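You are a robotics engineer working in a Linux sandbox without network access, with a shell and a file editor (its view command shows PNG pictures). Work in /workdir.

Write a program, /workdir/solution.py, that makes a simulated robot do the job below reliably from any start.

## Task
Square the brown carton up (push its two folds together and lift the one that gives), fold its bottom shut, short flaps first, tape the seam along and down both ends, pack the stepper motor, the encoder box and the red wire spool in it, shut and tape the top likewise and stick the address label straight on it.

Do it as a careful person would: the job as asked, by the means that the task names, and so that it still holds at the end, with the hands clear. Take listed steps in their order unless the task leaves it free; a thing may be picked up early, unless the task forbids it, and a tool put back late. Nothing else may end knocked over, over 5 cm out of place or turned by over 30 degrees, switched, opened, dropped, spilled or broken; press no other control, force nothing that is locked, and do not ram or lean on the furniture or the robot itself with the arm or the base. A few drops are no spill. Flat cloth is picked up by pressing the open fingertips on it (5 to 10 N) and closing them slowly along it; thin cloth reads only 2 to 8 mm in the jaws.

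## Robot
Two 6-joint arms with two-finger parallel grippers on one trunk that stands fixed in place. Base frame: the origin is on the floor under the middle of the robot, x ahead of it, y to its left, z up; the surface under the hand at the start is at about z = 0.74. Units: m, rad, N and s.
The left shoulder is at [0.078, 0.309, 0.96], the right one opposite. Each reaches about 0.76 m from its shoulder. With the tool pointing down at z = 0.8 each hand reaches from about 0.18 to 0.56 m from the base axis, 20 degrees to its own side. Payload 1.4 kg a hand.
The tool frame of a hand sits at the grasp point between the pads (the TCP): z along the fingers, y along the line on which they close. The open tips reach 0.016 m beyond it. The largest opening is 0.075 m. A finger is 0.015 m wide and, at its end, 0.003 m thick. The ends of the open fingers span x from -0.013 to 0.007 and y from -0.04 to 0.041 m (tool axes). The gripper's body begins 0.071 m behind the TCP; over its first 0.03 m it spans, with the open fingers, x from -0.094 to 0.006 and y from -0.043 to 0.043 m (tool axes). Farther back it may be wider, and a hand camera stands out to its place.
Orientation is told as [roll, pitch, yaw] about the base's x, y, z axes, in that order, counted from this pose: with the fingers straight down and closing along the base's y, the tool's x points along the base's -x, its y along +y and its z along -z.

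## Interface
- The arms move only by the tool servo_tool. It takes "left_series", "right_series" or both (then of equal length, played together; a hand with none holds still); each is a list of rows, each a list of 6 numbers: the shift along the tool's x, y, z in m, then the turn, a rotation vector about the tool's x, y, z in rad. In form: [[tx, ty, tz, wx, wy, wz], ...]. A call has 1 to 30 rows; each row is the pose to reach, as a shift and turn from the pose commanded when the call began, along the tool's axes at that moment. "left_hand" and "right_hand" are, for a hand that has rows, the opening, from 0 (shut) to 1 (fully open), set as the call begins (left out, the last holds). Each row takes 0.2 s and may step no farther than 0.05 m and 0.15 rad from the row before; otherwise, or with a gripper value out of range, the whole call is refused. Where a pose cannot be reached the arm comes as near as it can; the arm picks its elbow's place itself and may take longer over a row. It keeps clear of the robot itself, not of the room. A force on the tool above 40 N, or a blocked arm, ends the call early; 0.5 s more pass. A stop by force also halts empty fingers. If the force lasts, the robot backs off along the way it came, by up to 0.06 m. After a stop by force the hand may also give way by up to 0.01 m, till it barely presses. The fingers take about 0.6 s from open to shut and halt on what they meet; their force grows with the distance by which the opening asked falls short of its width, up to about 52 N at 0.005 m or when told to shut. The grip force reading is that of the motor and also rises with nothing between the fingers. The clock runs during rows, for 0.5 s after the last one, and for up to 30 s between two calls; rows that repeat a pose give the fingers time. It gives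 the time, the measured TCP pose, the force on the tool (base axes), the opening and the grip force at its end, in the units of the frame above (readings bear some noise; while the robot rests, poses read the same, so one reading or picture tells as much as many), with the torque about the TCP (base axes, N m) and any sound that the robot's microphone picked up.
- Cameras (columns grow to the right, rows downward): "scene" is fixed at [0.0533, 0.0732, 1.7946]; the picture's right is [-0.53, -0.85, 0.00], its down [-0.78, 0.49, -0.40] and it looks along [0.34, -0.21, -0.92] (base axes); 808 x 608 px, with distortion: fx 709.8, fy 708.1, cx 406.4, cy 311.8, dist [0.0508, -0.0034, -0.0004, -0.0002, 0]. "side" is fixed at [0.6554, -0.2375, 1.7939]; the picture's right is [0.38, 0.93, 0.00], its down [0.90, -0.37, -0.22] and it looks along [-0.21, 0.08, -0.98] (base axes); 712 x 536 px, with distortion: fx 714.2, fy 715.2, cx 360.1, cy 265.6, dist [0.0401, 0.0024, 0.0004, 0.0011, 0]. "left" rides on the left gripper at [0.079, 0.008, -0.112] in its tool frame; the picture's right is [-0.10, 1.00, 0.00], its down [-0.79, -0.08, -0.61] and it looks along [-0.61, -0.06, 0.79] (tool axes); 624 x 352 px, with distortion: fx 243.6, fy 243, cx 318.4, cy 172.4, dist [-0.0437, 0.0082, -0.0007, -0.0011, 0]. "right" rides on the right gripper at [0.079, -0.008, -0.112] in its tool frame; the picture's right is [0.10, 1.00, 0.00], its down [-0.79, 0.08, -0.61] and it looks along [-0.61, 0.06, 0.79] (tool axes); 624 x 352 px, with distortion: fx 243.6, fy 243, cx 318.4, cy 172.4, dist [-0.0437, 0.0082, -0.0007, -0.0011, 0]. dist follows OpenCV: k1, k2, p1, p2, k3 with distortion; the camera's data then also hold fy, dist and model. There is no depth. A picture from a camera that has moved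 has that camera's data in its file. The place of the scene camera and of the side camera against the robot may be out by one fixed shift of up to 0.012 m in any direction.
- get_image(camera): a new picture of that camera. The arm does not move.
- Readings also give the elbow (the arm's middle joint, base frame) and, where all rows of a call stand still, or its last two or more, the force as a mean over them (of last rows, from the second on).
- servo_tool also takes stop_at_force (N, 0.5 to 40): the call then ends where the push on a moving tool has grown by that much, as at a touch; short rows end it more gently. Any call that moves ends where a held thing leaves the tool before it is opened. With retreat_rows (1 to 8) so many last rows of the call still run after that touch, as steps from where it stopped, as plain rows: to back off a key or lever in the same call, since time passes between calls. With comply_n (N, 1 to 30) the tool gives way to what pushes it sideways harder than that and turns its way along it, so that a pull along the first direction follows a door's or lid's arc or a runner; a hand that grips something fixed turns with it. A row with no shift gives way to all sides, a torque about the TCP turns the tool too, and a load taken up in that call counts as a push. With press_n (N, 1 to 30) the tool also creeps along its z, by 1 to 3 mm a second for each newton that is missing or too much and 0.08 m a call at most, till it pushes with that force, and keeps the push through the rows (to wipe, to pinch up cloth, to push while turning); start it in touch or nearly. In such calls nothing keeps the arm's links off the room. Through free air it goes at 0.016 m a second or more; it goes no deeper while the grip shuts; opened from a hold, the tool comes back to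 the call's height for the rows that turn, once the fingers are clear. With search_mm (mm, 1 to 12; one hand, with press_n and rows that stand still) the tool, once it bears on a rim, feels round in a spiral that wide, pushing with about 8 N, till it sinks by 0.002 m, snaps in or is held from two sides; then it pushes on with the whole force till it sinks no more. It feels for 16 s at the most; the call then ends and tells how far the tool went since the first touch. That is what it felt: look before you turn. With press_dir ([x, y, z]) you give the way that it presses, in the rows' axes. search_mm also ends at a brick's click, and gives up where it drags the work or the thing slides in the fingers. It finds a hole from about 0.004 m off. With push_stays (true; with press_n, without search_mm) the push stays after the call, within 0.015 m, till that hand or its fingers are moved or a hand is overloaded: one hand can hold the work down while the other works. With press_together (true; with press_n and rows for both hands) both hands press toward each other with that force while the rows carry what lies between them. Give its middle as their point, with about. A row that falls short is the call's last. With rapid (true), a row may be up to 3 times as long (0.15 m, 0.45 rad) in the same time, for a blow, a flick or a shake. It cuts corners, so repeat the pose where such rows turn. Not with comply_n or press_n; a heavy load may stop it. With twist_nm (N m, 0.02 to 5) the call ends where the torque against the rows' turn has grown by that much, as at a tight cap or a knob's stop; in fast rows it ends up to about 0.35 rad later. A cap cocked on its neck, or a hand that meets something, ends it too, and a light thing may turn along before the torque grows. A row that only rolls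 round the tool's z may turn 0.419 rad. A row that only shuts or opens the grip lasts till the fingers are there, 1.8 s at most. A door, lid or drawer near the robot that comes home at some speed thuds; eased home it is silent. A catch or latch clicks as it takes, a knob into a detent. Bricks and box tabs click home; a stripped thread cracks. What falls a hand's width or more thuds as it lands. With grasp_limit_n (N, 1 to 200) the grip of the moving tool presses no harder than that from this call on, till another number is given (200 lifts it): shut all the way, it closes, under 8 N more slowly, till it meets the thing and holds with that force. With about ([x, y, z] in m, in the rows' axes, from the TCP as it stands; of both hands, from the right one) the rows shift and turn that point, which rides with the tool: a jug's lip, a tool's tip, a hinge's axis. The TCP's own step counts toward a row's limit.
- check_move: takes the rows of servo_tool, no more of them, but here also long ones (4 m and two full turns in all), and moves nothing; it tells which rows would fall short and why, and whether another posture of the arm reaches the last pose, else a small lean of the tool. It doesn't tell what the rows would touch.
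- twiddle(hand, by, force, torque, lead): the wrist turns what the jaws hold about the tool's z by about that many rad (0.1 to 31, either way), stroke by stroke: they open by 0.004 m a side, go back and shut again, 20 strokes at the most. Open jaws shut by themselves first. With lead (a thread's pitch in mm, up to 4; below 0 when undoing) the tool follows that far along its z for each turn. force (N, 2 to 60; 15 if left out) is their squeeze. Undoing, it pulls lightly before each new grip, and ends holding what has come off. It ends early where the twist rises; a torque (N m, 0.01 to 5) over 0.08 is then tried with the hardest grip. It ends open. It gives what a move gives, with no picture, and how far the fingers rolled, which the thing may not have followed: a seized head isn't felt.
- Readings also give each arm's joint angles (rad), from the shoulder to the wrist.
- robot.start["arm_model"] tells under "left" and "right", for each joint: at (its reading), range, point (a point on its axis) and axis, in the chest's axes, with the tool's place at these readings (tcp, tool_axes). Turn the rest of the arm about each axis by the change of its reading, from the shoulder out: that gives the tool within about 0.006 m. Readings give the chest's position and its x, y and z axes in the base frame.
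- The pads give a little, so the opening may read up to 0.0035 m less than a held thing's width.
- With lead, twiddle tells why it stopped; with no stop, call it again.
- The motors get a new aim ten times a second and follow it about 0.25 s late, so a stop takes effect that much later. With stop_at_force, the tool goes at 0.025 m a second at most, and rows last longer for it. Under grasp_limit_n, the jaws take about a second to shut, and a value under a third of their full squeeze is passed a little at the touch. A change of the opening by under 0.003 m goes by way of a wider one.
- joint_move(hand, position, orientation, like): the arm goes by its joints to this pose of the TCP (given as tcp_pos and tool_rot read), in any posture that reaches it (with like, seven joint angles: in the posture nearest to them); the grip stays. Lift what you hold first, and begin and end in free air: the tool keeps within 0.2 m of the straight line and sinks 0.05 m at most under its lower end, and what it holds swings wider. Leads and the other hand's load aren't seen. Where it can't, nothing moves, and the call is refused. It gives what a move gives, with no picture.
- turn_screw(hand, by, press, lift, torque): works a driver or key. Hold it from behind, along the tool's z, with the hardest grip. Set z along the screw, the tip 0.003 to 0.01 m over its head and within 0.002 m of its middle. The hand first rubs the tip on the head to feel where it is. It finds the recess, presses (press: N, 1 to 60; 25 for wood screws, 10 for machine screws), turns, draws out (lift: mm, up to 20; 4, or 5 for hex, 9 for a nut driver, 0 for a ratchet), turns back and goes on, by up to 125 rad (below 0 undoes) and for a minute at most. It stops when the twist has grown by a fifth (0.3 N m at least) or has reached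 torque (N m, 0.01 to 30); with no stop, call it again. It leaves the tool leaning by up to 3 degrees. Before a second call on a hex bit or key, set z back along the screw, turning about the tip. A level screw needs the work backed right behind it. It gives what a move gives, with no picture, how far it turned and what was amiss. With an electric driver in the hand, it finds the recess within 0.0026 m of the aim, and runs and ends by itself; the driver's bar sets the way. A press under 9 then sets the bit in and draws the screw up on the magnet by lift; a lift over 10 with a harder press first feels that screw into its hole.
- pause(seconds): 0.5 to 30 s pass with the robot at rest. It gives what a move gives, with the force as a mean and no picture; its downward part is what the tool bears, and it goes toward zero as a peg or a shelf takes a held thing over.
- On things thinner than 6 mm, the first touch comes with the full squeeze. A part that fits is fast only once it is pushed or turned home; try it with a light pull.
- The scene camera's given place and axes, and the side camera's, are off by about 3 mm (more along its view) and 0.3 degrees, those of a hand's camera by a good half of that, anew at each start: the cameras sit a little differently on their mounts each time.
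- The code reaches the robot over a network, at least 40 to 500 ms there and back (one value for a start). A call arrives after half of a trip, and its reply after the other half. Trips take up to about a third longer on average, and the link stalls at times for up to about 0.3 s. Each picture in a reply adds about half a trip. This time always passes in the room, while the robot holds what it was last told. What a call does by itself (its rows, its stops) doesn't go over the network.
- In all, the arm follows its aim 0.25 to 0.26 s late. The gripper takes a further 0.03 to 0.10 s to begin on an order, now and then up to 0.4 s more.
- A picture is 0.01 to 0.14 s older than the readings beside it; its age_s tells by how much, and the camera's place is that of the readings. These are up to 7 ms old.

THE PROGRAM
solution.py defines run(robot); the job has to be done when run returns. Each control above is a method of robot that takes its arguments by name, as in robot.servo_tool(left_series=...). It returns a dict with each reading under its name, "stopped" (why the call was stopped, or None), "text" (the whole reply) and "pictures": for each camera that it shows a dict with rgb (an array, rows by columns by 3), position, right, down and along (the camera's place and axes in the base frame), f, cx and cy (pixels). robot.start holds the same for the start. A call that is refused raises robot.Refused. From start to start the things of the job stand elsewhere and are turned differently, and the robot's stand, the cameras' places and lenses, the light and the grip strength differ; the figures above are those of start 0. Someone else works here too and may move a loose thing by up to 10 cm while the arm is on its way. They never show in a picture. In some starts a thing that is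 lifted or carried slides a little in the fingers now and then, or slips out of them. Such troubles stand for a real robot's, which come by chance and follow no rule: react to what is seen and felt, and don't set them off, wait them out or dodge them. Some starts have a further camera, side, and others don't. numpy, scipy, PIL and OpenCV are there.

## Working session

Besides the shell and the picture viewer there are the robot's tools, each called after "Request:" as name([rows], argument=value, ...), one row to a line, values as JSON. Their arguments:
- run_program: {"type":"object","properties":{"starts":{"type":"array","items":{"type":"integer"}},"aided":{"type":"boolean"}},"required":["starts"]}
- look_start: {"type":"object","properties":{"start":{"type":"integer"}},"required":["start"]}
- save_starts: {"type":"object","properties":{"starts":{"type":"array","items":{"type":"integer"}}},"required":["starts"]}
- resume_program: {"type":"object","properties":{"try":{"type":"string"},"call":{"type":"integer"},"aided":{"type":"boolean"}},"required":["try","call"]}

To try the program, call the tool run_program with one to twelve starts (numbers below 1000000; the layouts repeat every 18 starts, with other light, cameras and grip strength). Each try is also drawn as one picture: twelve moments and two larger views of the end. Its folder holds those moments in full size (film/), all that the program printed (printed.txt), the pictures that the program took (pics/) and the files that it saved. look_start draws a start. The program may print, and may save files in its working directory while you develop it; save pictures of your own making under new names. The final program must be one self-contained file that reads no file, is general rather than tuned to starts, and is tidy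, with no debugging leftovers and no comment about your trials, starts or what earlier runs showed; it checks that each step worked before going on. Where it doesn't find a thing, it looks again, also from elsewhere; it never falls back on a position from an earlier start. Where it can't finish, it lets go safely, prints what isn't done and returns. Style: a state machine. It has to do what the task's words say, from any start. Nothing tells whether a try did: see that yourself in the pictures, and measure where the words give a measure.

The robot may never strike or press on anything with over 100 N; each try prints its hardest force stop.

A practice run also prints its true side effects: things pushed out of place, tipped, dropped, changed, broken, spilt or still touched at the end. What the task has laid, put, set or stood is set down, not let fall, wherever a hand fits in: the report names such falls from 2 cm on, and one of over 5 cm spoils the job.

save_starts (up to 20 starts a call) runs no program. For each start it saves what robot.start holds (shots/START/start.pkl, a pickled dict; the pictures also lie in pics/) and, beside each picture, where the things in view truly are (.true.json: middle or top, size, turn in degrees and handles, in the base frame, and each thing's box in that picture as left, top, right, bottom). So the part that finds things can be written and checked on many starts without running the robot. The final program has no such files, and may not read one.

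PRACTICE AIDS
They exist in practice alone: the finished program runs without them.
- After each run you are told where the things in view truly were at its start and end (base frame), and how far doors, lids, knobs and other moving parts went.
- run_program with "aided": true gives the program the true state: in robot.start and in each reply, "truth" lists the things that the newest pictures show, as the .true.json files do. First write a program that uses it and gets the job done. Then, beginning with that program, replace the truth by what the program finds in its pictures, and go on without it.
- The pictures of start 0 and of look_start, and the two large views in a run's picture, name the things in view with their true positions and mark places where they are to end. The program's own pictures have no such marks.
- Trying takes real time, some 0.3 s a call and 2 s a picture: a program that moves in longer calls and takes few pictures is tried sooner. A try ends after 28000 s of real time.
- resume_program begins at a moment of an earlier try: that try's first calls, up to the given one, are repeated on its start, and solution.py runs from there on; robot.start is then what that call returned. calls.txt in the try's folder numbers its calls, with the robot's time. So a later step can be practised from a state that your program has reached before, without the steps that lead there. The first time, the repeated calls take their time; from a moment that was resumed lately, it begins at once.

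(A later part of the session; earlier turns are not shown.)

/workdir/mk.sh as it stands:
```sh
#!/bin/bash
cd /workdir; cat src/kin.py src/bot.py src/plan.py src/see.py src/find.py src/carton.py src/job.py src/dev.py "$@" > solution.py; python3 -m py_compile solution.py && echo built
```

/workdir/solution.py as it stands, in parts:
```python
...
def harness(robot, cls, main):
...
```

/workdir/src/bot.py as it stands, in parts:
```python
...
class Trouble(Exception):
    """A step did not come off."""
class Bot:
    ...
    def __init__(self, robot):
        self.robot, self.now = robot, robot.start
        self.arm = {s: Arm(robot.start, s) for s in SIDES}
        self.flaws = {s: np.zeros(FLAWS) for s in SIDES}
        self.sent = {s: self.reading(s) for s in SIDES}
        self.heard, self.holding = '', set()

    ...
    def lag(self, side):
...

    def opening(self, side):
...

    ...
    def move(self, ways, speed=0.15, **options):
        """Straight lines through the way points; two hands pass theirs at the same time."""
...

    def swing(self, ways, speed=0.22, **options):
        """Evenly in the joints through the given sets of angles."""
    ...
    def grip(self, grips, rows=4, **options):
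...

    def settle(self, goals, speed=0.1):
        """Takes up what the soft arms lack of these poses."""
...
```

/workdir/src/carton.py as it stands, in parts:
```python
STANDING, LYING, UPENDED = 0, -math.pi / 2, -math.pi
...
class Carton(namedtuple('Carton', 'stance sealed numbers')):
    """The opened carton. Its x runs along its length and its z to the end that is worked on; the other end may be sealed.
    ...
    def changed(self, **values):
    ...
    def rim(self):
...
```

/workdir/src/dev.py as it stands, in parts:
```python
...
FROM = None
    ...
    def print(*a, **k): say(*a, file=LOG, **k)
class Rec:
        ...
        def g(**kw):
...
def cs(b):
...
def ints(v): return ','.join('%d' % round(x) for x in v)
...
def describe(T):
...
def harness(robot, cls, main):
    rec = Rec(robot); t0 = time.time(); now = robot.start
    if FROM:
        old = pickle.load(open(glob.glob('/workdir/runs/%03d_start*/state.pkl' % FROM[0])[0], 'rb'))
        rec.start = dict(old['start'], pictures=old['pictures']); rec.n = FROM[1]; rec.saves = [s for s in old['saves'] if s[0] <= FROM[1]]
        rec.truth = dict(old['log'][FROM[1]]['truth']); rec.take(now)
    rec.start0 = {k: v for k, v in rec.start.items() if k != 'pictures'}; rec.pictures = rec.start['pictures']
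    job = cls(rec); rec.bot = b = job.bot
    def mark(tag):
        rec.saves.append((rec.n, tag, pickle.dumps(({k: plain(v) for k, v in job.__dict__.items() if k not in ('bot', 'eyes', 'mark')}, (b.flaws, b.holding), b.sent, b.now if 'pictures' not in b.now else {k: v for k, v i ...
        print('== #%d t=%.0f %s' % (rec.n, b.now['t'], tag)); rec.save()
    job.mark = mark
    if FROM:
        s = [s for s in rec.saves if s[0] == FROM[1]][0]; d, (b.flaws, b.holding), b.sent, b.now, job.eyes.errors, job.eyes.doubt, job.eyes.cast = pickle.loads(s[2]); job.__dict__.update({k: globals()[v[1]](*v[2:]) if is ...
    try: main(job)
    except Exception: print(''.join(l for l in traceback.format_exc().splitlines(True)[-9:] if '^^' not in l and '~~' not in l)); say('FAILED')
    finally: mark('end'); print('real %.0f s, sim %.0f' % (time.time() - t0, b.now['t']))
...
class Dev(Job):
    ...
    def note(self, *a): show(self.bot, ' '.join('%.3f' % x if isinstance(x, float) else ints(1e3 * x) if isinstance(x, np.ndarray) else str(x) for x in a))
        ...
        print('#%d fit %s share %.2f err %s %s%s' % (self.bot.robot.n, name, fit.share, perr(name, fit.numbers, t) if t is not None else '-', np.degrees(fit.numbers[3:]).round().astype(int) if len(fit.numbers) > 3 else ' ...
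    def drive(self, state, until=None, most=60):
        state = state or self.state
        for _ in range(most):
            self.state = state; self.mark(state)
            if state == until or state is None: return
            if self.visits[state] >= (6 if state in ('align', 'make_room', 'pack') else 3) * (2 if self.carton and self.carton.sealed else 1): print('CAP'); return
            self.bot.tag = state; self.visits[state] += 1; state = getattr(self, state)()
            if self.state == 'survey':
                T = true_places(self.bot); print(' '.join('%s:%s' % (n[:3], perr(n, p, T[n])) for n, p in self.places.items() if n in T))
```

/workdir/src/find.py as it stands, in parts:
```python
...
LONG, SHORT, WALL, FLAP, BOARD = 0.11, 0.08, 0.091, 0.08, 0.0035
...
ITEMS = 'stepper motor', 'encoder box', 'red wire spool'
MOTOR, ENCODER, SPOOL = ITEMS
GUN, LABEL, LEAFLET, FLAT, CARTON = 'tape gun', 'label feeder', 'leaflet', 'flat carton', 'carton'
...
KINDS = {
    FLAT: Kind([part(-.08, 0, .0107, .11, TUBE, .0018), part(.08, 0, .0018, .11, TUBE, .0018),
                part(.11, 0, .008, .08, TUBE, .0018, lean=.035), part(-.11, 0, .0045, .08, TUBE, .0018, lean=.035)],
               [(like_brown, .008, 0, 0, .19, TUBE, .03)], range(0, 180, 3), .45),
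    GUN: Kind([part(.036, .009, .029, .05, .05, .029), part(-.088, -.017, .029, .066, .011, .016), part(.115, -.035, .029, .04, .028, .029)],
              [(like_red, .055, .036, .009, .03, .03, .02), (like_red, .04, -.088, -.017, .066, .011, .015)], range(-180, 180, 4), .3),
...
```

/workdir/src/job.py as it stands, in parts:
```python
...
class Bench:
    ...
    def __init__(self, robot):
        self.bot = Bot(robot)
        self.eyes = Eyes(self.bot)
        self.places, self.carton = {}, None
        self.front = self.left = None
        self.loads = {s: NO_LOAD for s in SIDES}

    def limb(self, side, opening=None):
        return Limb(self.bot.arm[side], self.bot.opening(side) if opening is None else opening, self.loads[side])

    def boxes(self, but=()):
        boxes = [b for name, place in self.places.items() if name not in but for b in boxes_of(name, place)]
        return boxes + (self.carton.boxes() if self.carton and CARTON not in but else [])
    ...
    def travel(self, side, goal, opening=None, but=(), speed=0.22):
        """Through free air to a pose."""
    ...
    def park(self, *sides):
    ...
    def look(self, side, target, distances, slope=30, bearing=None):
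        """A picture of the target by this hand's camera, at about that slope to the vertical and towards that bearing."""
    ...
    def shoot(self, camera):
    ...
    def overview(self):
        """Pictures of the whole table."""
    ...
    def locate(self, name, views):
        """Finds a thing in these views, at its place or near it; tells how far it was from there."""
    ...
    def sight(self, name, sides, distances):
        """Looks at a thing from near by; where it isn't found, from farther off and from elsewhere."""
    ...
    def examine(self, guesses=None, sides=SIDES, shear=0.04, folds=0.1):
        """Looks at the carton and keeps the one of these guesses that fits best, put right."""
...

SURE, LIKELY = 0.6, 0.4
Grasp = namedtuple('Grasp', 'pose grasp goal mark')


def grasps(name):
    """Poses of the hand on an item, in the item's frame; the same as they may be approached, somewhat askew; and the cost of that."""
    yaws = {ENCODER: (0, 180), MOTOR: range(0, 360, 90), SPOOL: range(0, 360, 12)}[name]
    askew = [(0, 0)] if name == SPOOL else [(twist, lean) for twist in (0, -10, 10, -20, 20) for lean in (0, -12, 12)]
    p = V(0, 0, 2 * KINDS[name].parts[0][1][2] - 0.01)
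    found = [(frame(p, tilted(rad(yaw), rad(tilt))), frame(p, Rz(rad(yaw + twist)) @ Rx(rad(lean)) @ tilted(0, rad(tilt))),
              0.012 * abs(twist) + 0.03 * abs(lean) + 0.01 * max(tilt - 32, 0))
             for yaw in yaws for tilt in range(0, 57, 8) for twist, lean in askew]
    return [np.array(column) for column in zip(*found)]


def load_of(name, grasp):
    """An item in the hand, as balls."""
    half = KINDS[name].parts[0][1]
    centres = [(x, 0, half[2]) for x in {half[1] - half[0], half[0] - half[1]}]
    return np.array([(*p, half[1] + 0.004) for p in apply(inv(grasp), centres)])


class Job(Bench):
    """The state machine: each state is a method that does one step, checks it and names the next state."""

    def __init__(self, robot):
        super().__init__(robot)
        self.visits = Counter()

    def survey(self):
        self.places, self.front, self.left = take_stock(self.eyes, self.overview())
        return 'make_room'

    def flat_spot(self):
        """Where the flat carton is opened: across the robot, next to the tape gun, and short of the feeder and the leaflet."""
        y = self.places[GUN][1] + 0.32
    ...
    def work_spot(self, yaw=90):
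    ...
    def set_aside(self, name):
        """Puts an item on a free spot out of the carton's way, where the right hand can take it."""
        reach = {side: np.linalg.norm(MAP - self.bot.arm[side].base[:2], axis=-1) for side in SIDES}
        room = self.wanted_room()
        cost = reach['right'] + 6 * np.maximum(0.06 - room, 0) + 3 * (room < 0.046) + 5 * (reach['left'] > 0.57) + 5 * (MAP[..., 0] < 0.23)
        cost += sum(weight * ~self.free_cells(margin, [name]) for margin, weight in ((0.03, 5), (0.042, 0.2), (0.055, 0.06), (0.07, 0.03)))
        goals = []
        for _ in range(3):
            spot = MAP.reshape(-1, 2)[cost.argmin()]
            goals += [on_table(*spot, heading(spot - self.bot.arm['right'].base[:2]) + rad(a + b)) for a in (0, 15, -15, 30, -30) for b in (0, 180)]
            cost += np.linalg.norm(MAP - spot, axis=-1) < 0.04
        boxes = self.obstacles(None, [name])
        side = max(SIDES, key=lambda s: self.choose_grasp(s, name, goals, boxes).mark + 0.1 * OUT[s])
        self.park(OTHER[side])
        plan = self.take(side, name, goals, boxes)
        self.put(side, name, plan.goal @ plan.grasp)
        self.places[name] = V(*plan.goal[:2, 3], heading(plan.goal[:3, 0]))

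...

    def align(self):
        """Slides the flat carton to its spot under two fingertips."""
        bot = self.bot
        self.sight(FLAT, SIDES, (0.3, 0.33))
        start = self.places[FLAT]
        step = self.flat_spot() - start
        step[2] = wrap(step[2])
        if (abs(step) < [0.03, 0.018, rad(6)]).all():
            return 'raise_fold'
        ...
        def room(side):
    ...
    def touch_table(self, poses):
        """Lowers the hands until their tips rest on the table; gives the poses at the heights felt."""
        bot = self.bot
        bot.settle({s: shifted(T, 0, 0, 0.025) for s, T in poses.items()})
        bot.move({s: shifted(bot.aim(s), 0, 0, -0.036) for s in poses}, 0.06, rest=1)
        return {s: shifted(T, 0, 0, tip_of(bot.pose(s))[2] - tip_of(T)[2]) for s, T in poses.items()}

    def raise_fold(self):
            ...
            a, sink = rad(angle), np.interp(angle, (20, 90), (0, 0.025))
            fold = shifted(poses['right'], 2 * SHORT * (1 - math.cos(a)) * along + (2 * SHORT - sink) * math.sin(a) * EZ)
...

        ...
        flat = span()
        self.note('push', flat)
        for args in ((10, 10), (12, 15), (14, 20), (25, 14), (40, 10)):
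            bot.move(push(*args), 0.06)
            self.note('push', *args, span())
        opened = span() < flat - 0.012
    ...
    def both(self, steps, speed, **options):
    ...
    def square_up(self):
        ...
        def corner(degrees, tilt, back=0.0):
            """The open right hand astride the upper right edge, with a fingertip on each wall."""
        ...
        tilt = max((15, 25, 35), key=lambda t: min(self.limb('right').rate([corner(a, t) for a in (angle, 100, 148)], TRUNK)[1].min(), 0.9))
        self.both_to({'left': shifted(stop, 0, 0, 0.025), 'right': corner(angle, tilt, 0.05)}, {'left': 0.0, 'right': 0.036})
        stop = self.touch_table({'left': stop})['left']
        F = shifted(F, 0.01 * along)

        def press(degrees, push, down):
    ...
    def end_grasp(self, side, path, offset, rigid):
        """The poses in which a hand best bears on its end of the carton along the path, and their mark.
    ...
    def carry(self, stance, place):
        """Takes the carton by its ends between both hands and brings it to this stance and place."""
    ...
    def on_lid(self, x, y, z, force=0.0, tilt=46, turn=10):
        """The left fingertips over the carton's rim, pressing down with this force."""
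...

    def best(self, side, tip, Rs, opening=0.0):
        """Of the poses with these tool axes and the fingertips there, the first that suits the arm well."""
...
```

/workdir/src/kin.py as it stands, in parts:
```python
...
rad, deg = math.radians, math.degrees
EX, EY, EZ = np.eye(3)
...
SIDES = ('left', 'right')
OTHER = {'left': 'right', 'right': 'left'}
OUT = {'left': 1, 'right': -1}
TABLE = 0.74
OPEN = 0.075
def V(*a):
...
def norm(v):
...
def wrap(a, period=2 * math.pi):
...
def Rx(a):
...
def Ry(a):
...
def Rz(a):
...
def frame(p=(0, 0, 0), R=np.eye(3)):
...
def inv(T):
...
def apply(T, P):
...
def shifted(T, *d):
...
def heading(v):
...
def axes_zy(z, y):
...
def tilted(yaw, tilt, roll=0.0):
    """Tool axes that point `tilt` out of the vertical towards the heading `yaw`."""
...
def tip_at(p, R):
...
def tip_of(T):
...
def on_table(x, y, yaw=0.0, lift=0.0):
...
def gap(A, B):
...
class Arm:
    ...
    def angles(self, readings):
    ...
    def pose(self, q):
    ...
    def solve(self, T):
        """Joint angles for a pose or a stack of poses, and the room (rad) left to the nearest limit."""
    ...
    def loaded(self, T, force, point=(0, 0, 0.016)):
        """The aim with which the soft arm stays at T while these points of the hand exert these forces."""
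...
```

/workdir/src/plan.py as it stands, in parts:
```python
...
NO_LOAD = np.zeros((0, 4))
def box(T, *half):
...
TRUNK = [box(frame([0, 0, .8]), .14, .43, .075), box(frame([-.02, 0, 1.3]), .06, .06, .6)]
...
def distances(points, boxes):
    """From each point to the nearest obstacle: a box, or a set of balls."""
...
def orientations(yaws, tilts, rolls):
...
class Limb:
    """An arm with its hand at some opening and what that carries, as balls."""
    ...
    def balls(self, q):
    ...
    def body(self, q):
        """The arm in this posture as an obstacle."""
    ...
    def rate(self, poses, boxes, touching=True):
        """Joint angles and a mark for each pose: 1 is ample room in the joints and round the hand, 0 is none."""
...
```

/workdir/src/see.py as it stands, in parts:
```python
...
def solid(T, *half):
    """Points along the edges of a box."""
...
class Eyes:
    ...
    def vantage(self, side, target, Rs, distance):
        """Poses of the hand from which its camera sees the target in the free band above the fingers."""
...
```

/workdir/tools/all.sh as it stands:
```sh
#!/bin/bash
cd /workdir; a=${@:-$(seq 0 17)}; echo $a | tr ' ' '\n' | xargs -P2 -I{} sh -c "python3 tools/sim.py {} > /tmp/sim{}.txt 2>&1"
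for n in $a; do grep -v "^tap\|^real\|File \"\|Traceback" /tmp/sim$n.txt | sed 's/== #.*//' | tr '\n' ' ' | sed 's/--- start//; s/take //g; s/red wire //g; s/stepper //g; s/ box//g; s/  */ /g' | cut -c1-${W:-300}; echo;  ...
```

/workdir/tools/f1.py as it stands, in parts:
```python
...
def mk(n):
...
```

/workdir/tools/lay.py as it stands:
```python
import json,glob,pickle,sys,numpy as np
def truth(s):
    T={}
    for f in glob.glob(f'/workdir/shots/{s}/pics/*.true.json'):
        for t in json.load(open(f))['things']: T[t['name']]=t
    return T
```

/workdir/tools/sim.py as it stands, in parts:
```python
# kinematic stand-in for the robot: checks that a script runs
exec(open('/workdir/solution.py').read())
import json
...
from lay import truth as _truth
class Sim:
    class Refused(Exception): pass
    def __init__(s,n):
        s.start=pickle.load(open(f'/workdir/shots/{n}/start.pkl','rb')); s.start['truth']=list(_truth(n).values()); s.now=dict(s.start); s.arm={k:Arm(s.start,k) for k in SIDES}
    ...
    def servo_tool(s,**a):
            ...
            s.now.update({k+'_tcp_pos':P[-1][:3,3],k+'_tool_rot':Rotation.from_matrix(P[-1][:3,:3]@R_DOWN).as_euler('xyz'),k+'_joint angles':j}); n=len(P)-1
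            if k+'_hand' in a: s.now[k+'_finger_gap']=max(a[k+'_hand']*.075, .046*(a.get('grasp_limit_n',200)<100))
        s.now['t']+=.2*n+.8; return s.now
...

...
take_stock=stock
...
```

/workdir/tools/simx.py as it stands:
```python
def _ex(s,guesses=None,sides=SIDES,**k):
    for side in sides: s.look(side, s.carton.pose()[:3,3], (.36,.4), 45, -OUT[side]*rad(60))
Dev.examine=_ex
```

```bash
cd /workdir && cp src/job.py old/job_ctx8.py && python3 - <<'E'
s=open('src/job.py').read()
def rep(a,b,n=1):
    global s
    assert s.count(a)>=1,a
    s=s.replace(a,b) if n==0 else s.replace(a,b,n)
rep("""        self.loads = {s: NO_LOAD for s in SIDES}
""","")
rep("""        return Limb(self.bot.arm[side], self.bot.opening(side) if opening is None else opening, self.loads[side])

    def boxes(self, but=()):
""","""        held = self.bot.holding.get(side)
        return Limb(self.bot.arm[side], self.bot.opening(side) if opening is None else opening, load_of(*held) if held else NO_LOAD)

    def boxes(self, but=()):
        but = [*but, *(held.name for held in self.bot.holding.values())]
""")
a=s.index("SURE, LIKELY = 0.6, 0.4"); b=s.index("class Job(Bench):")
s=s[:a]+'''SURE, LIKELY = 0.6, 0.4
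Held = namedtuple('Held', 'name grasp')
Grasp = namedtuple('Grasp', 'pose grasp goal mark')
WIDTH = {MOTOR: 0.042, ENCODER: 0.048, SPOOL: 0.05, GUN: 0.022}
# In the tape gun's frame: its roller, its centre of gravity, and the pose of the hand that works it.
ROLLER, GUN_CENTRE, GUN_WEIGHT = V(.141, -.0495, .029), V(.01, 0, .029), 4.2
GUN_GRASP = frame([-.06, -.017, .023], axes_zy(Ry(rad(-20)) @ -EZ, -EY))
# How far the roller's axis is from the inner face of the board that it rolls on.
RIDE = 0.012 + BOARD


def grasps(name):
    """Poses of the hand on a thing, in the thing's frame; the same as they may be approached, somewhat askew; and the cost of that."""
    yaws = {ENCODER: (0, 180), MOTOR: range(0, 360, 90), SPOOL: range(0, 360, 12), GUN: (0,)}[name]
    askew = [(0, 0)] if name in (SPOOL, GUN) else [(twist, lean) for twist in (0, -10, 10, -20, 20) for lean in (0, -12, 12)]
    p = GUN_GRASP[:3, 3] if name == GUN else V(0, 0, 2 * KINDS[name].parts[0][1][2] - 0.01)
    found = [(frame(p, tilted(rad(yaw), rad(tilt))), frame(p, Rz(rad(yaw + twist)) @ Rx(rad(lean)) @ tilted(0, rad(tilt))),
              0.012 * abs(twist) + 0.03 * abs(lean) + 0.01 * max(tilt - 32, 0) + 0.003 * max(-tilt, 0))
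             for yaw in yaws for tilt in range(-32, 57, 8) for twist, lean in askew]
    return [np.array(column) for column in zip(*found)]


def load_of(name, grasp):
    """A thing in the hand, as balls."""
    parts = KINDS[name].parts[name == LABEL:]
    return np.array([(*apply(inv(grasp) @ T, [x, 0, 0]), max(half[1:]) + 0.004) for T, half in parts for x in {half[1] - half[0], half[0] - half[1]}])


def gun_at(S, roller, lean):
    """The gun's pose with its roller at this point of the frame S, and its handle leaning so many degrees over the x axis."""
    R = Ry(rad(180 - lean)) @ Rx(-math.pi / 2)
    return S @ frame(roller - R @ ROLLER, R)


'''+s[b:]
rep("""        self.visits = Counter()

    def survey(self):
        self.places, self.front, self.left = take_stock(self.eyes, self.overview())
""","""        self.visits = Counter()
        self.gun_home, self.packed = None, {}

    def survey(self):
        self.places, self.front, self.left = take_stock(self.eyes, self.overview())
        self.gun_home = self.places[GUN]
""")
a=s.index("        boxes = self.obstacles(None, [name])\n        side = max(SIDES"); b=s.index("    def align(self):")
s=s[:a]+'''        self.shift(name, goals, self.obstacles(None, [name]))

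    def shift(self, name, goals, boxes, height=0.06):
        """Brings a thing to one of the goals, from this height above it, with the hand that is better placed for that."""
        side = max(SIDES, key=lambda s: self.choose_grasp(s, name, goals, boxes, height).mark + 0.1 * OUT[s])
        self.park(OTHER[side])
        self.find_from_above(side, name, self.choose_grasp(side, name, goals, boxes, height).pose)
        plan = self.choose_grasp(side, name, goals, boxes, height)
        self.note('take', side, name, describe(plan.pose), describe(plan.goal @ plan.grasp), plan.mark)
        self.take(side, name, plan.pose, plan.grasp)
        self.put(side, plan.goal, height)

    def choose_grasp(self, side, name, goals, boxes, height):
        """The grasp and the goal with which the hand has most room, both in taking the thing and in putting it down."""
        held, approach, cost = grasps(name)
        poses = on_table(*self.places[name]) @ approach
        q, first = self.limb(side, OPEN).rate(poses, self.obstacles(None, [name]), False)
        kinds, kind = np.unique(held.round(6), axis=0, return_inverse=True)
        limb, ends = self.limb(side, WIDTH[name] + 0.016), np.array(goals)[:, None] @ kinds
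        last = np.minimum(limb.rate(ends, boxes, False)[1], limb.rate(shifted(ends, 0, 0, height), [])[1]).reshape(len(goals), -1)[:, kind.ravel()]
        mark = np.minimum(np.minimum(first, last), 0.7) - 0.5 * cost
        i, j = np.unravel_index((mark - 0.03 * ((q - self.bot.angles(side)) ** 2).sum(1) - 0.004 * np.arange(len(goals))[:, None]).argmax(), mark.shape)
        return Grasp(poses[j], held[j], goals[i], mark[i, j])

    def find_from_above(self, side, name, T):
        """Looks at a thing with the hand turned as for the grasp T, so that the arm's flaws are alike in both."""
        distance = 0.27 if name == GUN else 0.19
        for _ in range(4):
            above = shifted(self.eyes.vantage(side, V(*self.places[name][:2], T[2, 3]), T[:3, :3], distance), 0, 0, 0.01)
            if self.limb(side, OPEN).rate(above, self.obstacles(side), False)[1][0] > 0.4:
                self.travel(side, above, OPEN)
                moved = self.locate(name, [self.shoot(side)])
                if moved is not None and moved < 0.025:
                    return
            if self.sight(name, [side], (distance + 0.01, distance + 0.05)) < 0.025:
                return

    def take(self, side, name, T, grasp):
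        """Comes down on a thing to the pose T, grips it and lifts it; the grasp is the hand's pose in the thing's frame."""
        bot = self.bot
        self.travel(side, shifted(T, 0, 0, 0.055), OPEN)
        bot.settle({side: shifted(T, 0, 0, 0.055)})
        bot.move({side: shifted(bot.aim(side), 0, 0, -0.055)}, 0.08)
        bot.grip({side: WIDTH[name] + 0.016}, 2)
        bot.grip({side: 0}, 6, grasp_limit_n=200 if name == GUN else 35)
        self.note('gripped', bot.opening(side), (bot.pose(side) - T)[:3, 3])
        if abs(bot.opening(side) - WIDTH[name]) > 0.009 or gap(bot.pose(side), T)[0] > 0.016:
            self.let_go(side, OPEN)
            raise Trouble('the %s was not gripped' % name)
        bot.holding[side] = Held(name, shifted(grasp, 0, 0, bot.pose(side)[2, 3] - T[2, 3]))
        bot.move({side: shifted(bot.aim(side), 0, 0, 0.07)}, 0.08)

    def put(self, side, goal, height=0.06):
        """Sets what the hand holds down at this pose."""
        bot, (name, grasp) = self.bot, self.bot.holding[side]
        T = goal @ grasp
        self.travel(side, shifted(T, 0, 0, height), speed=0.16)
        bot.settle({side: shifted(T, 0, 0, height)})
        bot.move({side: shifted(bot.aim(side), 0, 0, 0.025 - height)}, 0.1)
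        bot.settle({side: shifted(T, 0, 0, 0.025)})
        bot.move({side: shifted(bot.aim(side), 0, 0, -0.03 - 0.008 * (name == GUN))}, 0.06, rest=1)
        self.note('put', bot.opening(side), (bot.pose(side) - T)[:3, 3])
        if bot.opening(side) < WIDTH[name] - 0.012 or bot.pose(side)[2, 3] > T[2, 3] + 0.016:
            raise Trouble('the %s could not be set down' % name)
        self.places[name] = V(*goal[:2, 3], heading(goal[:3, 0]))
        self.let_go(side, bot.opening(side) + (0.04 if name == GUN else 0.016), height)

    def let_go(self, side, opening, height=0.06):
        self.bot.holding.pop(side, None)
        self.bot.grip({side: opening}, 3, grasp_limit_n=200)
        self.bot.move({side: shifted(self.bot.aim(side), 0, 0, height)}, 0.12)

'''+s[b:]
# fork approach
rep("""{'left': 0.0, 'right': 0.036})
        stop = self.touch_table({'left': stop})['left']
        F = shifted(F, 0.01 * along)
""","""{'left': 0.0, 'right': 0.066})
        stop = self.touch_table({'left': stop})['left']
        bot.move({'right': corner(angle, tilt)}, 0.1)
        bot.grip({'right': 0.036}, 2)
        F = shifted(F, 0.01 * along)
""")
rep("""        return {s: shifted(T, 0, 0, tip_of(bot.pose(s))[2] - tip_of(T)[2]) for s, T in poses.items()}
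""","""        rise = {s: tip_of(bot.pose(s))[2] - tip_of(T)[2] for s, T in poses.items()}
        if max(rise.values()) > 0.011:
            raise Trouble('a hand has come down on something')
        return {s: shifted(T, 0, 0, rise[s]) for s, T in poses.items()}
""")
rep("""        self.note('push', flat)
""","""        self.note('push', flat)
        if abs(flat - 2 * half) > 0.02:
            raise Trouble('the fingertips have missed the folds')
""")
a=s.index("    def best(self, side, tip, Rs")
s=s[:a]+'''    def turn(self):
        """Turns the carton so that the tape gun can be led along its seam."""
        self.examine()
        spot = self.work_spot(119 if self.carton.sealed else 121)
        if (abs(self.carton.numbers[:3] - spot) < [0.025, 0.04, rad(7)]).all():
            return 'take_gun'
        self.carry(STANDING, spot)
        return 'turn'

    def at_gun(self, poses):
        """The number of the first of these poses that the right hand can come down to."""
        marks = np.min([self.limb('right', OPEN).rate(shifted(np.array(poses), 0, 0, z), TRUNK)[1] for z in (0, 0.06)], 0)
        self.note('gun ()', marks.max(), np.argmax(np.minimum(marks, 0.3) - 0.004 * np.arange(len(marks))))
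        return np.argmax(np.minimum(marks, 0.3) - 0.004 * np.arange(len(marks)))

    def take_gun(self):
        """The hand comes at the handle as nearly square as it can reach; the gun turns to suit it as the jaws shut."""
        self.sight(GUN, ['right'], (0.27, 0.3))
        T = on_table(*self.places[GUN]) @ GUN_GRASP
        poses = [frame(T[:3, 3], Rz(rad(turn)) @ T[:3, :3]) for turn in sorted(range(-24, 27, 2), key=abs)]
        self.take('right', GUN, poses[self.at_gun(poses)], GUN_GRASP)
        return 'tape'

    def tape(self):
        """Rolls tape up the right end, along the seam and down the left end, and cuts it; the left hand holds the carton."""
        bot, grasp = self.bot, self.bot.holding['right'].grasp
        end, low = LONG + RIDE, -0.055
        # What the touches show of the roller's reading, and what the aim has to add for the friction in the arm.
        zero, trim = np.zeros(3), np.zeros(3)

        def aim(x, z, lean, fx=0, fz=0):
            T = gun_at(S, V(x, 0, z) + zero + trim, lean) @ grasp
            return bot.arm['right'].loaded(T, np.array([GUN_WEIGHT * EZ, S[:3, :3] @ V(fx, 0, fz)]), apply(inv(grasp), [GUN_CENTRE, ROLLER]))

        def roll(free, *points, speed=0.05, rest=0):
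            """Through these points; along the free axes the roller is then steered back to its way."""
            bot.move({'right': [aim(*point) for point in points]}, speed, rest=rest)
            place = apply(inv(S) @ bot.pose('right') @ inv(grasp), ROLLER) - zero
            trim[:] = np.clip(trim + 0.5 * (V(points[-1][0], 0, points[-1][1]) - place), -0.025, 0.025) * [axis in free for axis in 'xyz']
            self.roller_note(S, place, points[-1])
            return place
        self.examine(sides=['left'])
        S = self.carton.rim()
        self.travel('right', aim(-end - 0.05, low + 0.01, 86), speed=0.16)
        roll('yz', (-end - 0.03, low, 86), speed=0.08)
        self.travel('left', self.on_lid(.01, 0, .08, turn=0), OPEN)
        bot.move({'left': [self.on_lid(.01, 0, .035, turn=0), self.on_lid(.01, 0, .012, 8, turn=0)]}, 0.1)
        bot.move({'left': self.on_lid(.01, 0, .008, 14, turn=0)}, 0.1, grips={'left': 0.045}, rest=1)
        self.note('held')
        if abs(apply(inv(S), tip_of(bot.pose('left')))[2]) > 0.02:
            raise Trouble('the flaps do not lie flat')
        bot.heard = ''
        zero[0] = roll('yz', (-end + 0.005, low, 86), (-end + 0.005, low, 86, 5), rest=2)[0] + end
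        roll('yz', (-end, -0.035, 86, 5))
        roll('yz', (-end, -0.012, 86, 5))
        for z in np.arange(-0.004, 0.03, 0.005):
            x = roll('yz' if z < 0 else 'y', (-end, z, 86, 4 if z < 0 else 3))[0]
            if x > -LONG:
                break
        roll('y', (max(x, -0.095), RIDE, 84, 1, -3), (-0.08, RIDE, 82, 0, -6))
        zero[2] = roll('xy', (-0.07, RIDE, 80, 0, -10))[2] - RIDE
        hold = self.beside_seam(S, grasp)
        bot.move({'left': [self.on_lid(.01, 0, .01, turn=0), self.on_lid(.05, -.02, .03, turn=0)]}, 0.15)
        bot.swing({'left': [bot.arm['left'].solve(shifted(hold, 0, 0, 0.02))[0]]}, grips={'left': 0.0})
        bot.move({'left': [hold, bot.arm['left'].loaded(hold, -14 * EZ)]}, 0.1)
        self.note('beside')
        for x, lean in ((-0.02, 75), (0.02, 66), (0.06, 55), (0.09, 46)):
            roll('xy', (x, RIDE, lean, 0, -9))
        for point in ((0.103, RIDE, 42, 0, -5), (0.115, RIDE, 40, 0, -4), (0.122, 0.01, 40, -1, -3), (end, 0, 40, -2, -2)):
            roll('y', point, speed=0.04)
        for z in (-0.015, -0.03, -0.045, low):
            roll('yz', (end, z, 40, -3, -1), speed=0.04)
        laid, bot.heard = bot.heard, ''
        for lean in (52, 62, 72, 82):
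            roll('yz', (end, low + 0.003, lean, -3), speed=0.08)
            if 'snap' in bot.heard:
                break
        self.note('taped', laid.count('rip'), laid.count('snap'), bot.heard.count('snap'))
        roll('', (0.17, -0.045, 50), (0.17, 0.08, 60), (-0.1, 0.08, 80), (-0.2, 0.06, 80), speed=0.15)
        bot.move({'left': [hold, shifted(hold, 0, 0, 0.04)]})
        self.examine([self.carton.changed(folds=math.pi / 2), self.carton], ['left'])
        return 'return_gun' if min(self.carton.numbers[5::2]) > rad(78) else 'tape'

    def beside_seam(self, S, grasp):
        """A pose of the left fingertips on the far flap that leaves the gun and its arm their way."""
        way = [gun_at(S, V(x, 0, z), lean) @ grasp for x, z, lean in (
            (-.06, RIDE, 80), (.02, RIDE, 66), (.1, RIDE, 44), (.125, 0, 42), (.125, -.05, 42), (.135, -.05, 70))]
        boxes = [self.limb('right').body(q) for q in self.bot.arm['right'].solve(np.array(way))[0]]
        boxes += self.obstacles(None, [CARTON]) + self.carton.changed(folds=math.pi / 2).boxes()
        poses = tip_at(apply(S, [.06, -.058, .0045]), orientations(range(-150, -40, 10), range(30, 71, 10), range(-120, 121, 15)))
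        q, mark = self.limb('left', 0).rate(poses, boxes)
        best = np.argmax(mark - 0.04 * ((q - self.bot.angles('left')) ** 2).sum(1))
        self.note('beside', describe(poses[best]), mark[best])
        return poses[best]

    def return_gun(self):
        self.lay_gun()
        if self.carton.sealed:
            return 'take_label'
        self.carton = Carton(UPENDED, True, np.r_[self.carton.numbers[:3], np.zeros(5)])
        return 'stand_up'

    def lay_gun(self):
        goals = [on_table(*self.gun_home + [0, 0, rad(turn)]) for turn in sorted(range(-24, 27, 2), key=abs)]
        self.put('right', goals[self.at_gun([goal @ self.bot.holding['right'].grasp for goal in goals])])

    def pack(self):
        """Puts the next item in: the first two at the ends, the last between them."""
        waiting = [name for name in ITEMS if name not in self.packed]
        if not waiting:
            return 'fold_short'
        self.examine()
        name, floor = waiting[0], self.carton.pose() @ frame([0, 0, BOARD - WALL / 2])
        half = KINDS[name].parts[0][1]
        inside = [box(floor @ P @ T, *size) for item, P in self.packed.items() for T, size in KINDS[item].parts]
        xs = (LONG - half[0] - 0.015, half[0] + 0.015 - LONG) if len(waiting) > 1 else (0, 0.012, -0.012)
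        yaws = {MOTOR: (0, 15, -15, 30, -30), ENCODER: (0, 12, -12), SPOOL: (0,)}[name]
        goals = [floor @ frame([x, y, 0], Rz(rad(yaw))) for yaw in yaws for y in (0, 0.025, -0.025) for x in xs]
        goals = [goal for goal in goals if distances(solid(goal @ frame(half * EZ), *half), inside).min() > 0.006]
        boxes, height = self.obstacles(None, [name]) + inside, WALL + FLAP + 0.025
        if max(self.choose_grasp(side, name, goals, boxes, height).mark for side in SIDES) < 0.3 and self.visits[name] < 2:
            self.visits[name] += 1
            self.set_aside(name)
        else:
            self.shift(name, goals, boxes, height)
            self.packed[name] = inv(floor) @ on_table(*self.places.pop(name), floor[2, 3] - TABLE)
        return 'pack'

    def take_label(self):
        """Pinches the end of the label that stands out of the feeder, and draws it off."""
        bot = self.bot
        self.park('right')
        self.sight(LABEL, ['left'], (0.2, 0.24))
        L = on_table(*self.places[LABEL])
        poses = np.array([frame([.046, 0, .075], tilted(math.pi + rad(turn), rad(tilt), rad(roll)))
                          for turn in (0, -12, 12, -24, 24, -36, 36) for tilt in (75, 70, 65) for roll in (90, -90)])
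        limb, boxes = self.limb('left', 0.03), self.obstacles(None, [LABEL])
        marks = np.min([limb.rate(shifted(L @ poses, -back * (L @ poses)[:, :3, 2] * [1, 1, 0]) if False else frame((L @ poses)[:, :3, 3] + back * L[:3, 0], (L @ poses)[:, :3, :3]), boxes, False)[1] for back in (0, 0.04)], 0)
        grasp = poses[np.argmax(np.minimum(marks, 0.6) - 0.006 * np.arange(len(poses)))]
        T = L @ grasp
        self.note('label', describe(T), describe(grasp), marks.max())
        self.travel('left', shifted(T, 0.04 * L[:3, 0]), 0.03)
        bot.settle({'left': shifted(T, 0.04 * L[:3, 0])})
        bot.move({'left': shifted(bot.aim('left'), -0.04 * L[:3, 0])}, 0.06)
        bot.settle({'left': T})
        bot.grip({'left': 0}, 5)
        self.note('pinched')
        bot.move({'left': [shifted(bot.aim('left'), back * L[:3, 0] + up * EZ) for back, up in ((0.01, 0.02), (0.03, 0.08))]}, 0.05)
        bot.holding['left'] = Held(LABEL, grasp)
        return 'stick_label'

    def stick_label(self):
        """Lays the label lengthwise beside the seam; the right fingertips pin it and rub it down."""
        bot, grasp = self.bot, self.bot.holding['left'].grasp
        S = self.carton.rim() @ frame([0, 0, BOARD])
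        R = Ry(rad(-17)) @ grasp[:3, :3]
        spots = [S @ frame([0.025, y, 0]) for y in (-0.04, 0.04)]
        ways = [[spot @ frame([x, 0, z], R) for x, z in ((.03, .07), (.035, .035), (.046, .014))] for spot in spots]
        marks = [self.limb('left', 0).rate(way, self.obstacles(None, [LABEL]))[1].min() for way in ways]
        spot, way = spots[np.argmax(marks)], ways[np.argmax(marks)]
        self.note('lay', describe(way[-1]), *marks)
        self.travel('left', way[0], speed=0.14)
        bot.settle({'left': way[0]})
        self.label_note()
        boxes = self.obstacles() + [self.limb('left').body(bot.arm['left'].solve(way[-1])[0])]
        Rs = orientations(range(0, 151, 15), (20, 35, 50), (0,))
        marks = np.min([self.limb('right', 0).rate(tip_at(apply(spot, [x, 0, 0.003]), Rs), obstacles)[1]
                        for x, obstacles in ((-0.025, boxes), (0.045, boxes[:-1]))], 0)
        R = Rs[np.argmax(np.minimum(marks, 0.7) - 0.3 * Rs[:, 2, 2])]
        self.note('rub', describe(frame(R=R)), marks.max())

        def tips(x, y, z=0.0, force=0.0):
            return bot.arm['right'].loaded(tip_at(apply(spot, [x, y, z + 0.003]), R), -force * EZ)
        self.travel('right', tips(-0.06, 0, 0.05), 0.0)
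        bot.move({'left': [shifted(T, bot.lag('left')) for T in way[1:]]}, 0.04, rest=1)
        self.label_note()
        bot.move({'right': [tips(-0.025, 0, 0.025), tips(-0.025, 0), tips(-0.025, 0, force=6)]}, 0.08, rest=1)
        self.label_note()
        del bot.holding['left']
        bot.grip({'left': 0.012})
        bot.move({'left': [shifted(bot.aim('left'), back * S[:3, 0] + up * EZ) for back, up in ((0.04, 0), (0.07, 0.06))]}, 0.06)
        self.label_note()
        self.park('left')
        for y in (0, -0.018, 0.018):
            bot.move({'right': [tips(-0.035, y, force=4), tips(0.045, y, force=4), tips(0.045, y, 0.015), tips(-0.035, y, 0.015)]}, 0.08)
            self.label_note()
        bot.move({'right': tips(-0.035, 0, 0.06)})
        return 'tidy'

    def tidy(self):
        """Turns the tape gun back to how it lay, and takes the hands away."""
        self.sight(GUN, ['right'], (0.27, 0.3))
        off = self.places[GUN] - self.gun_home
        if norm(off[:2]) > 0.025 or abs(wrap(off[2])) > rad(14):
            self.shift(GUN, [on_table(*self.gun_home)], self.obstacles(None, [GUN]))
            return 'tidy'
        self.park(*SIDES)

'''+s[a:]
s=s.replace("""limb.rate(shifted(L @ poses, -back * (L @ poses)[:, :3, 2] * [1, 1, 0]) if False else frame((L @ poses)[:, :3, 3] + back * L[:3, 0], (L @ poses)[:, :3, :3]), boxes, False)[1]""","limb.rate(shifted(L @ poses, back * L[:3, 0]), boxes, False)[1]")
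open('src/job.py','w').write(s)
s=open('src/bot.py').read()
rep("self.heard, self.holding = '', set()","self.heard, self.holding = '', {}")
open('src/bot.py','w').write(s)
s=open('src/dev.py').read()
rep("""    def drive(self""","""    def roller_note(self, S, place, point):
        b = self.bot; g = b.robot.fresh.get('red tape gun'); G = b.pose('right') @ inv(b.holding['right'].grasp)
        print('#%d roll aim %s lean %d at %s F %s%s %s|%s' % (b.robot.n, ints(1e3 * V(*point[:2])), point[2], ints(1e3 * place), ints(S[:3, :3].T @ b.now['right_force']),
              ' err %s' % ints(1e3 * S[:3, :3].T @ (g['centre'] - apply(G, [0, 0, .029]))) if g else '', ' '.join(w for w in ('rip', 'snap') if w in b.now['text']), cs(b)))
    def label_note(self):
        t = self.bot.robot.fresh.get('address label'); self.note('label', {k: v for k, v in t.items() if k not in ('box', 'name', 'size')} if t else '')
    def drive(self""")
rep("(b.flaws, b.holding), b.sent, b.now if","(b.flaws, {k: tuple(v) for k, v in b.holding.items()}), b.sent, b.now if")
rep("rec.saves = [x for x in rec.saves if x[0] < FROM[1]]","rec.saves = [x for x in rec.saves if x[0] < FROM[1]]; b.holding = {k: Held(*v) for k, v in b.holding.items()}")
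rep("(6 if state in ('align', 'make_room', 'pack') else 3)","(8 if state in ('align', 'make_room', 'pack') else 3)")
open('src/dev.py','w').write(s)
E
cat >> tools/simx.py <<'E'
def _ex(s,guesses=None,sides=SIDES,**k):
    if guesses: s.carton=guesses[0]
    for side in sides: s.look(side, s.carton.pose()[:3,3], (.36,.4), 45, -OUT[side]*rad(60))
Dev.examine=_ex
Dev.roller_note=lambda s,*a:None
Dev.label_note=lambda s,*a:None
_take=Dev.take
def _t(s,side,name,*a): Sim.W=WIDTH[name]; return _take(s,side,name,*a)
Dev.take=_t
def abs(x,_a=abs): return _a(x)
E
sed -i "s/max(a\[k+'_hand'\]\*.075, .046\*(a.get('grasp_limit_n',200)<100))/max(a[k+'_hand']*.075, Sim.W*('grasp_limit_n' in a))/" tools/sim.py
python3 - <<'E'
import numpy as np,math
exec(open('/workdir/src/kin.py').read())
for lean in (40,86):
    c,s=math.cos(rad(lean)),math.sin(rad(lean)); print(np.column_stack([(-c,0,-s),(-s,0,c),(0,1,0)]).round(2), (Ry(rad(180-lean))@Rx(-math.pi/2)).round(2))
print(Ry(rad(-20))@-EZ, (Ry(rad(-17))@tilted(math.pi,rad(75),0))[:,2], tilted(math.pi,rad(58),0)[:,2])
E
```

```text
[[-0.77 -0.64  0.  ]
 [ 0.    0.    1.  ]
 [-0.64  0.77  0.  ]] [[-0.77 -0.64  0.  ]
 [ 0.    0.    1.  ]
 [-0.64  0.77 -0.  ]]
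[[-0.07 -1.    0.  ]
 [ 0.    0.    1.  ]
 [-1.    0.07  0.  ]] [[-0.07 -1.    0.  ]
 [ 0.    0.    1.  ]
 [-1.    0.07 -0.  ]]
[ 0.34202014  0.         -0.93969262] [-8.48048096e-01  1.18291797e-16 -5.29919264e-01] [-8.48048096e-01  1.03855939e-16 -5.29919264e-01]
```

```bash
cd /workdir && python3 - <<'E'
s=open('tools/sim.py').read()
s=s.replace("exec(open('/workdir/solution.py').read())","""_s=open('/workdir/solution.py').read()
for _m in ('the fingertips have','the flaps do not','the %s was not gr','the %s could not be set'): _s=_s.replace("raise Trouble('"+_m,"str('"+_m)
exec(compile(_s,'/workdir/solution.py','exec'))""").replace("class Sim:\n","class Sim:\n    W=0\n")
open('tools/sim.py','w').write(s)
E
cat > exp/a2.py <<'E'
def run(robot): harness(robot, Dev, main)
def main(j):
    j.drive('survey', None, 70)
E
sed -i '/^def abs/d' tools/simx.py; ./mk.sh exp/a2.py && time W=2500 tools/all.sh 0 8
```

```text
built
 0 left spool (0 0 100) (0 0 16) 0.70; left encoder (-27 7 0) (63 7 0) 0.70; left (-90 29 0) 1.00; right (75 19 0) 1.00; best (-90 35 -89) 1.00; best (0 0 0) 0.97; best (-90 50 -89) 0.99; carry (-79 79 45) 0.44 (71 72 42) 0.90; left (-75 59 0) 1.00; right (64 59 0) 1.00; pins (-81 62 0)0.78 (82 62 14)0.44 (82 62 89)0.46 0.92; far (10 59 0) (10 50 0) 1.00; carry (-82 77 -30) 0.86 (79 66 174) 0.85; gun () 1.00 6; beside (-100 59 -60) 1.00; gun () 1.00 6; carry (-27 73 64) 0.79 (79 66 -140) 0.92; self.bot.tag = state; self.visits[state] += 1; state = getattr(self, state)() self.carry(self.carton.stance + math.pi / 2, self.work_spot()) raise Trouble('the hands have no room to the carton') Trouble: the hands have no room to the carton FAILED 
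 8 left motor (-104 7 0) (-33 7 0) 0.70; left (-75 40 0) 1.00; right (90 19 0) 1.00; best (-90 35 -89) 1.00; best (0 0 0) 1.00; best (-90 50 -89) 0.94; carry (-76 82 60) 0.76 (71 72 42) 0.90; left (-75 59 0) 0.89; right (64 59 0) 1.00; pins (-82 61 0)0.74 (81 62 14)0.44 (82 61 89)0.37 0.78; far (10 59 -20) (10 50 -20) 1.00; carry (-78 75 -15) 0.99 (70 60 35) 1.00; gun () 0.56 22; beside (-100 70 -44) 0.57; gun () 0.60 22; carry (-37 77 62) 0.68 (74 73 -154) 0.89; carry (-45 79 -100) -0.08 (70 60 99) 1.00; left motor (0 0 -66) (0 0 -43) 0.64; left motor (0 0 -43) (0 0 -43) 0.70; right motor (43 56 0) (-60 56 0) 0.03; left encoder (0 0 6) (0 0 -43) 0.70; left encoder (0 0 -43) (0 0 -43) 0.70; right encoder (43 40 0) (78 40 0) 0.22; left spool (-14 24 0) (19 24 0) 0.70; left spool (0 0 -7) (0 0 -7) 0.70; right spool (55 7 0) (-78 7 0) -0.03; self.take(side, name, plan.pose, plan.grasp) self.travel(side, shifted(T, 0, 0, 0.055), OPEN) raise Trouble('a pose is out of reach') Trouble: a pose is out of reach FAILED 
real	1m16.830s
user	1m47.481s
sys	0m3.311s
```

```bash
cd /workdir && cat tools/f1.py && cat > tools/f2.py <<'E'
exec(open('/workdir/tools/f1.py').read().split("if __name__")[0].split("#MAIN")[0])
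E
sed -n 1,5p tools/f1.py >/dev/null
```

```text
exec(open('/workdir/tools/sim.py').read().split("if __name__")[0])
def mk(n):
    global START
    START=n; rec=Rec(Sim(n)); j=Dev(rec); rec.bot=j.bot; j.places,j.front,j.left=stock(j.eyes,None); return j
```

```bash
cd /workdir && cat > tools/f2.py <<'E'
exec(open('/workdir/tools/f1.py').read())
def marks(j,st0,p0,p1,off,sealed=True,rigid=(True,False)):
    start=Carton(st0,sealed,np.r_[p0,np.zeros(5)]); j.carton=start
    steps=[start._replace(stance=st0+t*math.pi/2).changed(place=p0+t*(p1-p0)) for t in np.linspace(0,1,9)]
    path=[shifted(s.pose(),0,0,.016*(0<k<8)) for k,s in enumerate(steps)]
    out=[]
    for side,r in zip(SIDES,rigid):
        w,m=j.end_grasp(side,path,off,r); q,room=j.bot.arm[side].solve(w)
        out.append('%s %.2f(j%.2f)'%(describe(w[0]),m,room.min()/.3))
    return ' '.join(out)
for n in (0,1,8):
    j=mk(n); del j.places[FLAT]
    for k in ITEMS: del j.places[k]
    W=j.work_spot(); print(n,W)
    for off in (V(0,-.03,0),V(0,-.03,.015),V(0,-.015,.02),V(0,0,.02),V(0,-.045,.02)):
        print(' ',off,marks(j,LYING,W,W,off),'|',marks(j,UPENDED,j.work_spot(121),W,off*[1,1,-1]))
E
python3 tools/f2.py
```

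```text
0 [ 0.43  -0.155  1.571]
  [ 0.   -0.03  0.  ] (-75 90 -89) -0.31(j-1.59) (76 68 57) 0.76(j1.18) | (-27 73 64) 0.79(j1.23) (79 66 -140) 0.92(j0.92)
  [ 0.    -0.03   0.015] (-105 90 -89) -0.33(j-3.52) (76 68 57) 0.79(j1.18) | (-27 73 64) 0.80(j1.29) (79 66 -140) 0.87(j0.92)
  [ 0.    -0.015  0.02 ] (-58 73 64) 0.20(j0.79) (76 68 57) 0.93(j1.19) | (-27 73 64) 0.75(j1.25) (74 73 25) 0.85(j0.86)
  [0.   0.   0.02] (-79 79 45) 0.22(j0.77) (76 68 57) 1.00(j1.20) | (-27 73 64) 0.71(j1.22) (74 73 70) 0.83(j0.86)
  [ 0.    -0.045  0.02 ] (-65 83 76) -0.24(j-0.03) (71 72 42) 0.90(j0.90) | (-27 73 64) 0.86(j1.35) (78 52 140) 0.88(j0.88)
1 [ 0.38  -0.155  1.571]
  [ 0.   -0.03  0.  ] (-71 72 47) 0.21(j0.67) (79 56 71) 1.00(j1.55) | (-32 66 50) 0.65(j1.11) (79 66 -140) 0.97(j0.97)
  [ 0.    -0.03   0.015] (-79 79 45) 0.29(j0.55) (76 68 57) 0.82(j1.21) | (-32 66 50) 0.70(j1.16) (79 66 -140) 0.91(j0.91)
  [ 0.    -0.015  0.02 ] (-79 79 45) 0.26(j0.45) (76 68 57) 0.97(j1.24) | (-32 66 50) 0.65(j1.11) (74 73 25) 0.83(j0.89)
  [0.   0.   0.02] (-76 68 32) 0.37(j0.61) (76 68 57) 1.00(j1.26) | (-32 66 50) 0.58(j1.05) (74 73 70) 0.87(j0.87)
  [ 0.    -0.045  0.02 ] (-63 66 50) 0.24(j0.58) (71 72 42) 0.81(j0.92) | (-32 66 50) 0.80(j1.25) (78 52 140) 1.00(j1.00)
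8 [ 0.48  -0.155  1.571]
  [ 0.   -0.03  0.  ] (-68 77 62) 0.45(j1.20) (79 56 116) 0.82(j1.05) | (-37 77 62) 0.68(j1.14) (74 73 -154) 0.89(j0.89)
  [ 0.    -0.03   0.015] (-68 77 62) 1.00(j1.20) (71 72 87) 0.90(j0.90) | (-24 81 77) 0.82(j1.14) (74 73 -154) 0.89(j0.89)
  [ 0.    -0.015  0.02 ] (-68 77 62) 0.97(j1.08) (71 72 87) 0.90(j0.90) | (-24 81 77) 0.84(j1.16) (70 60 125) 1.00(j1.63)
  [0.   0.   0.02] (-68 77 62) 0.80(j0.92) (76 68 102) 0.80(j1.19) | (-37 77 62) 0.68(j1.18) (74 73 25) 0.84(j0.85)
  [ 0.    -0.045  0.02 ] (-79 79 45) 0.54(j0.63) (71 72 87) 0.90(j0.90) | (-24 81 77) 0.94(j1.24) (74 73 -154) 0.78(j0.91)
```

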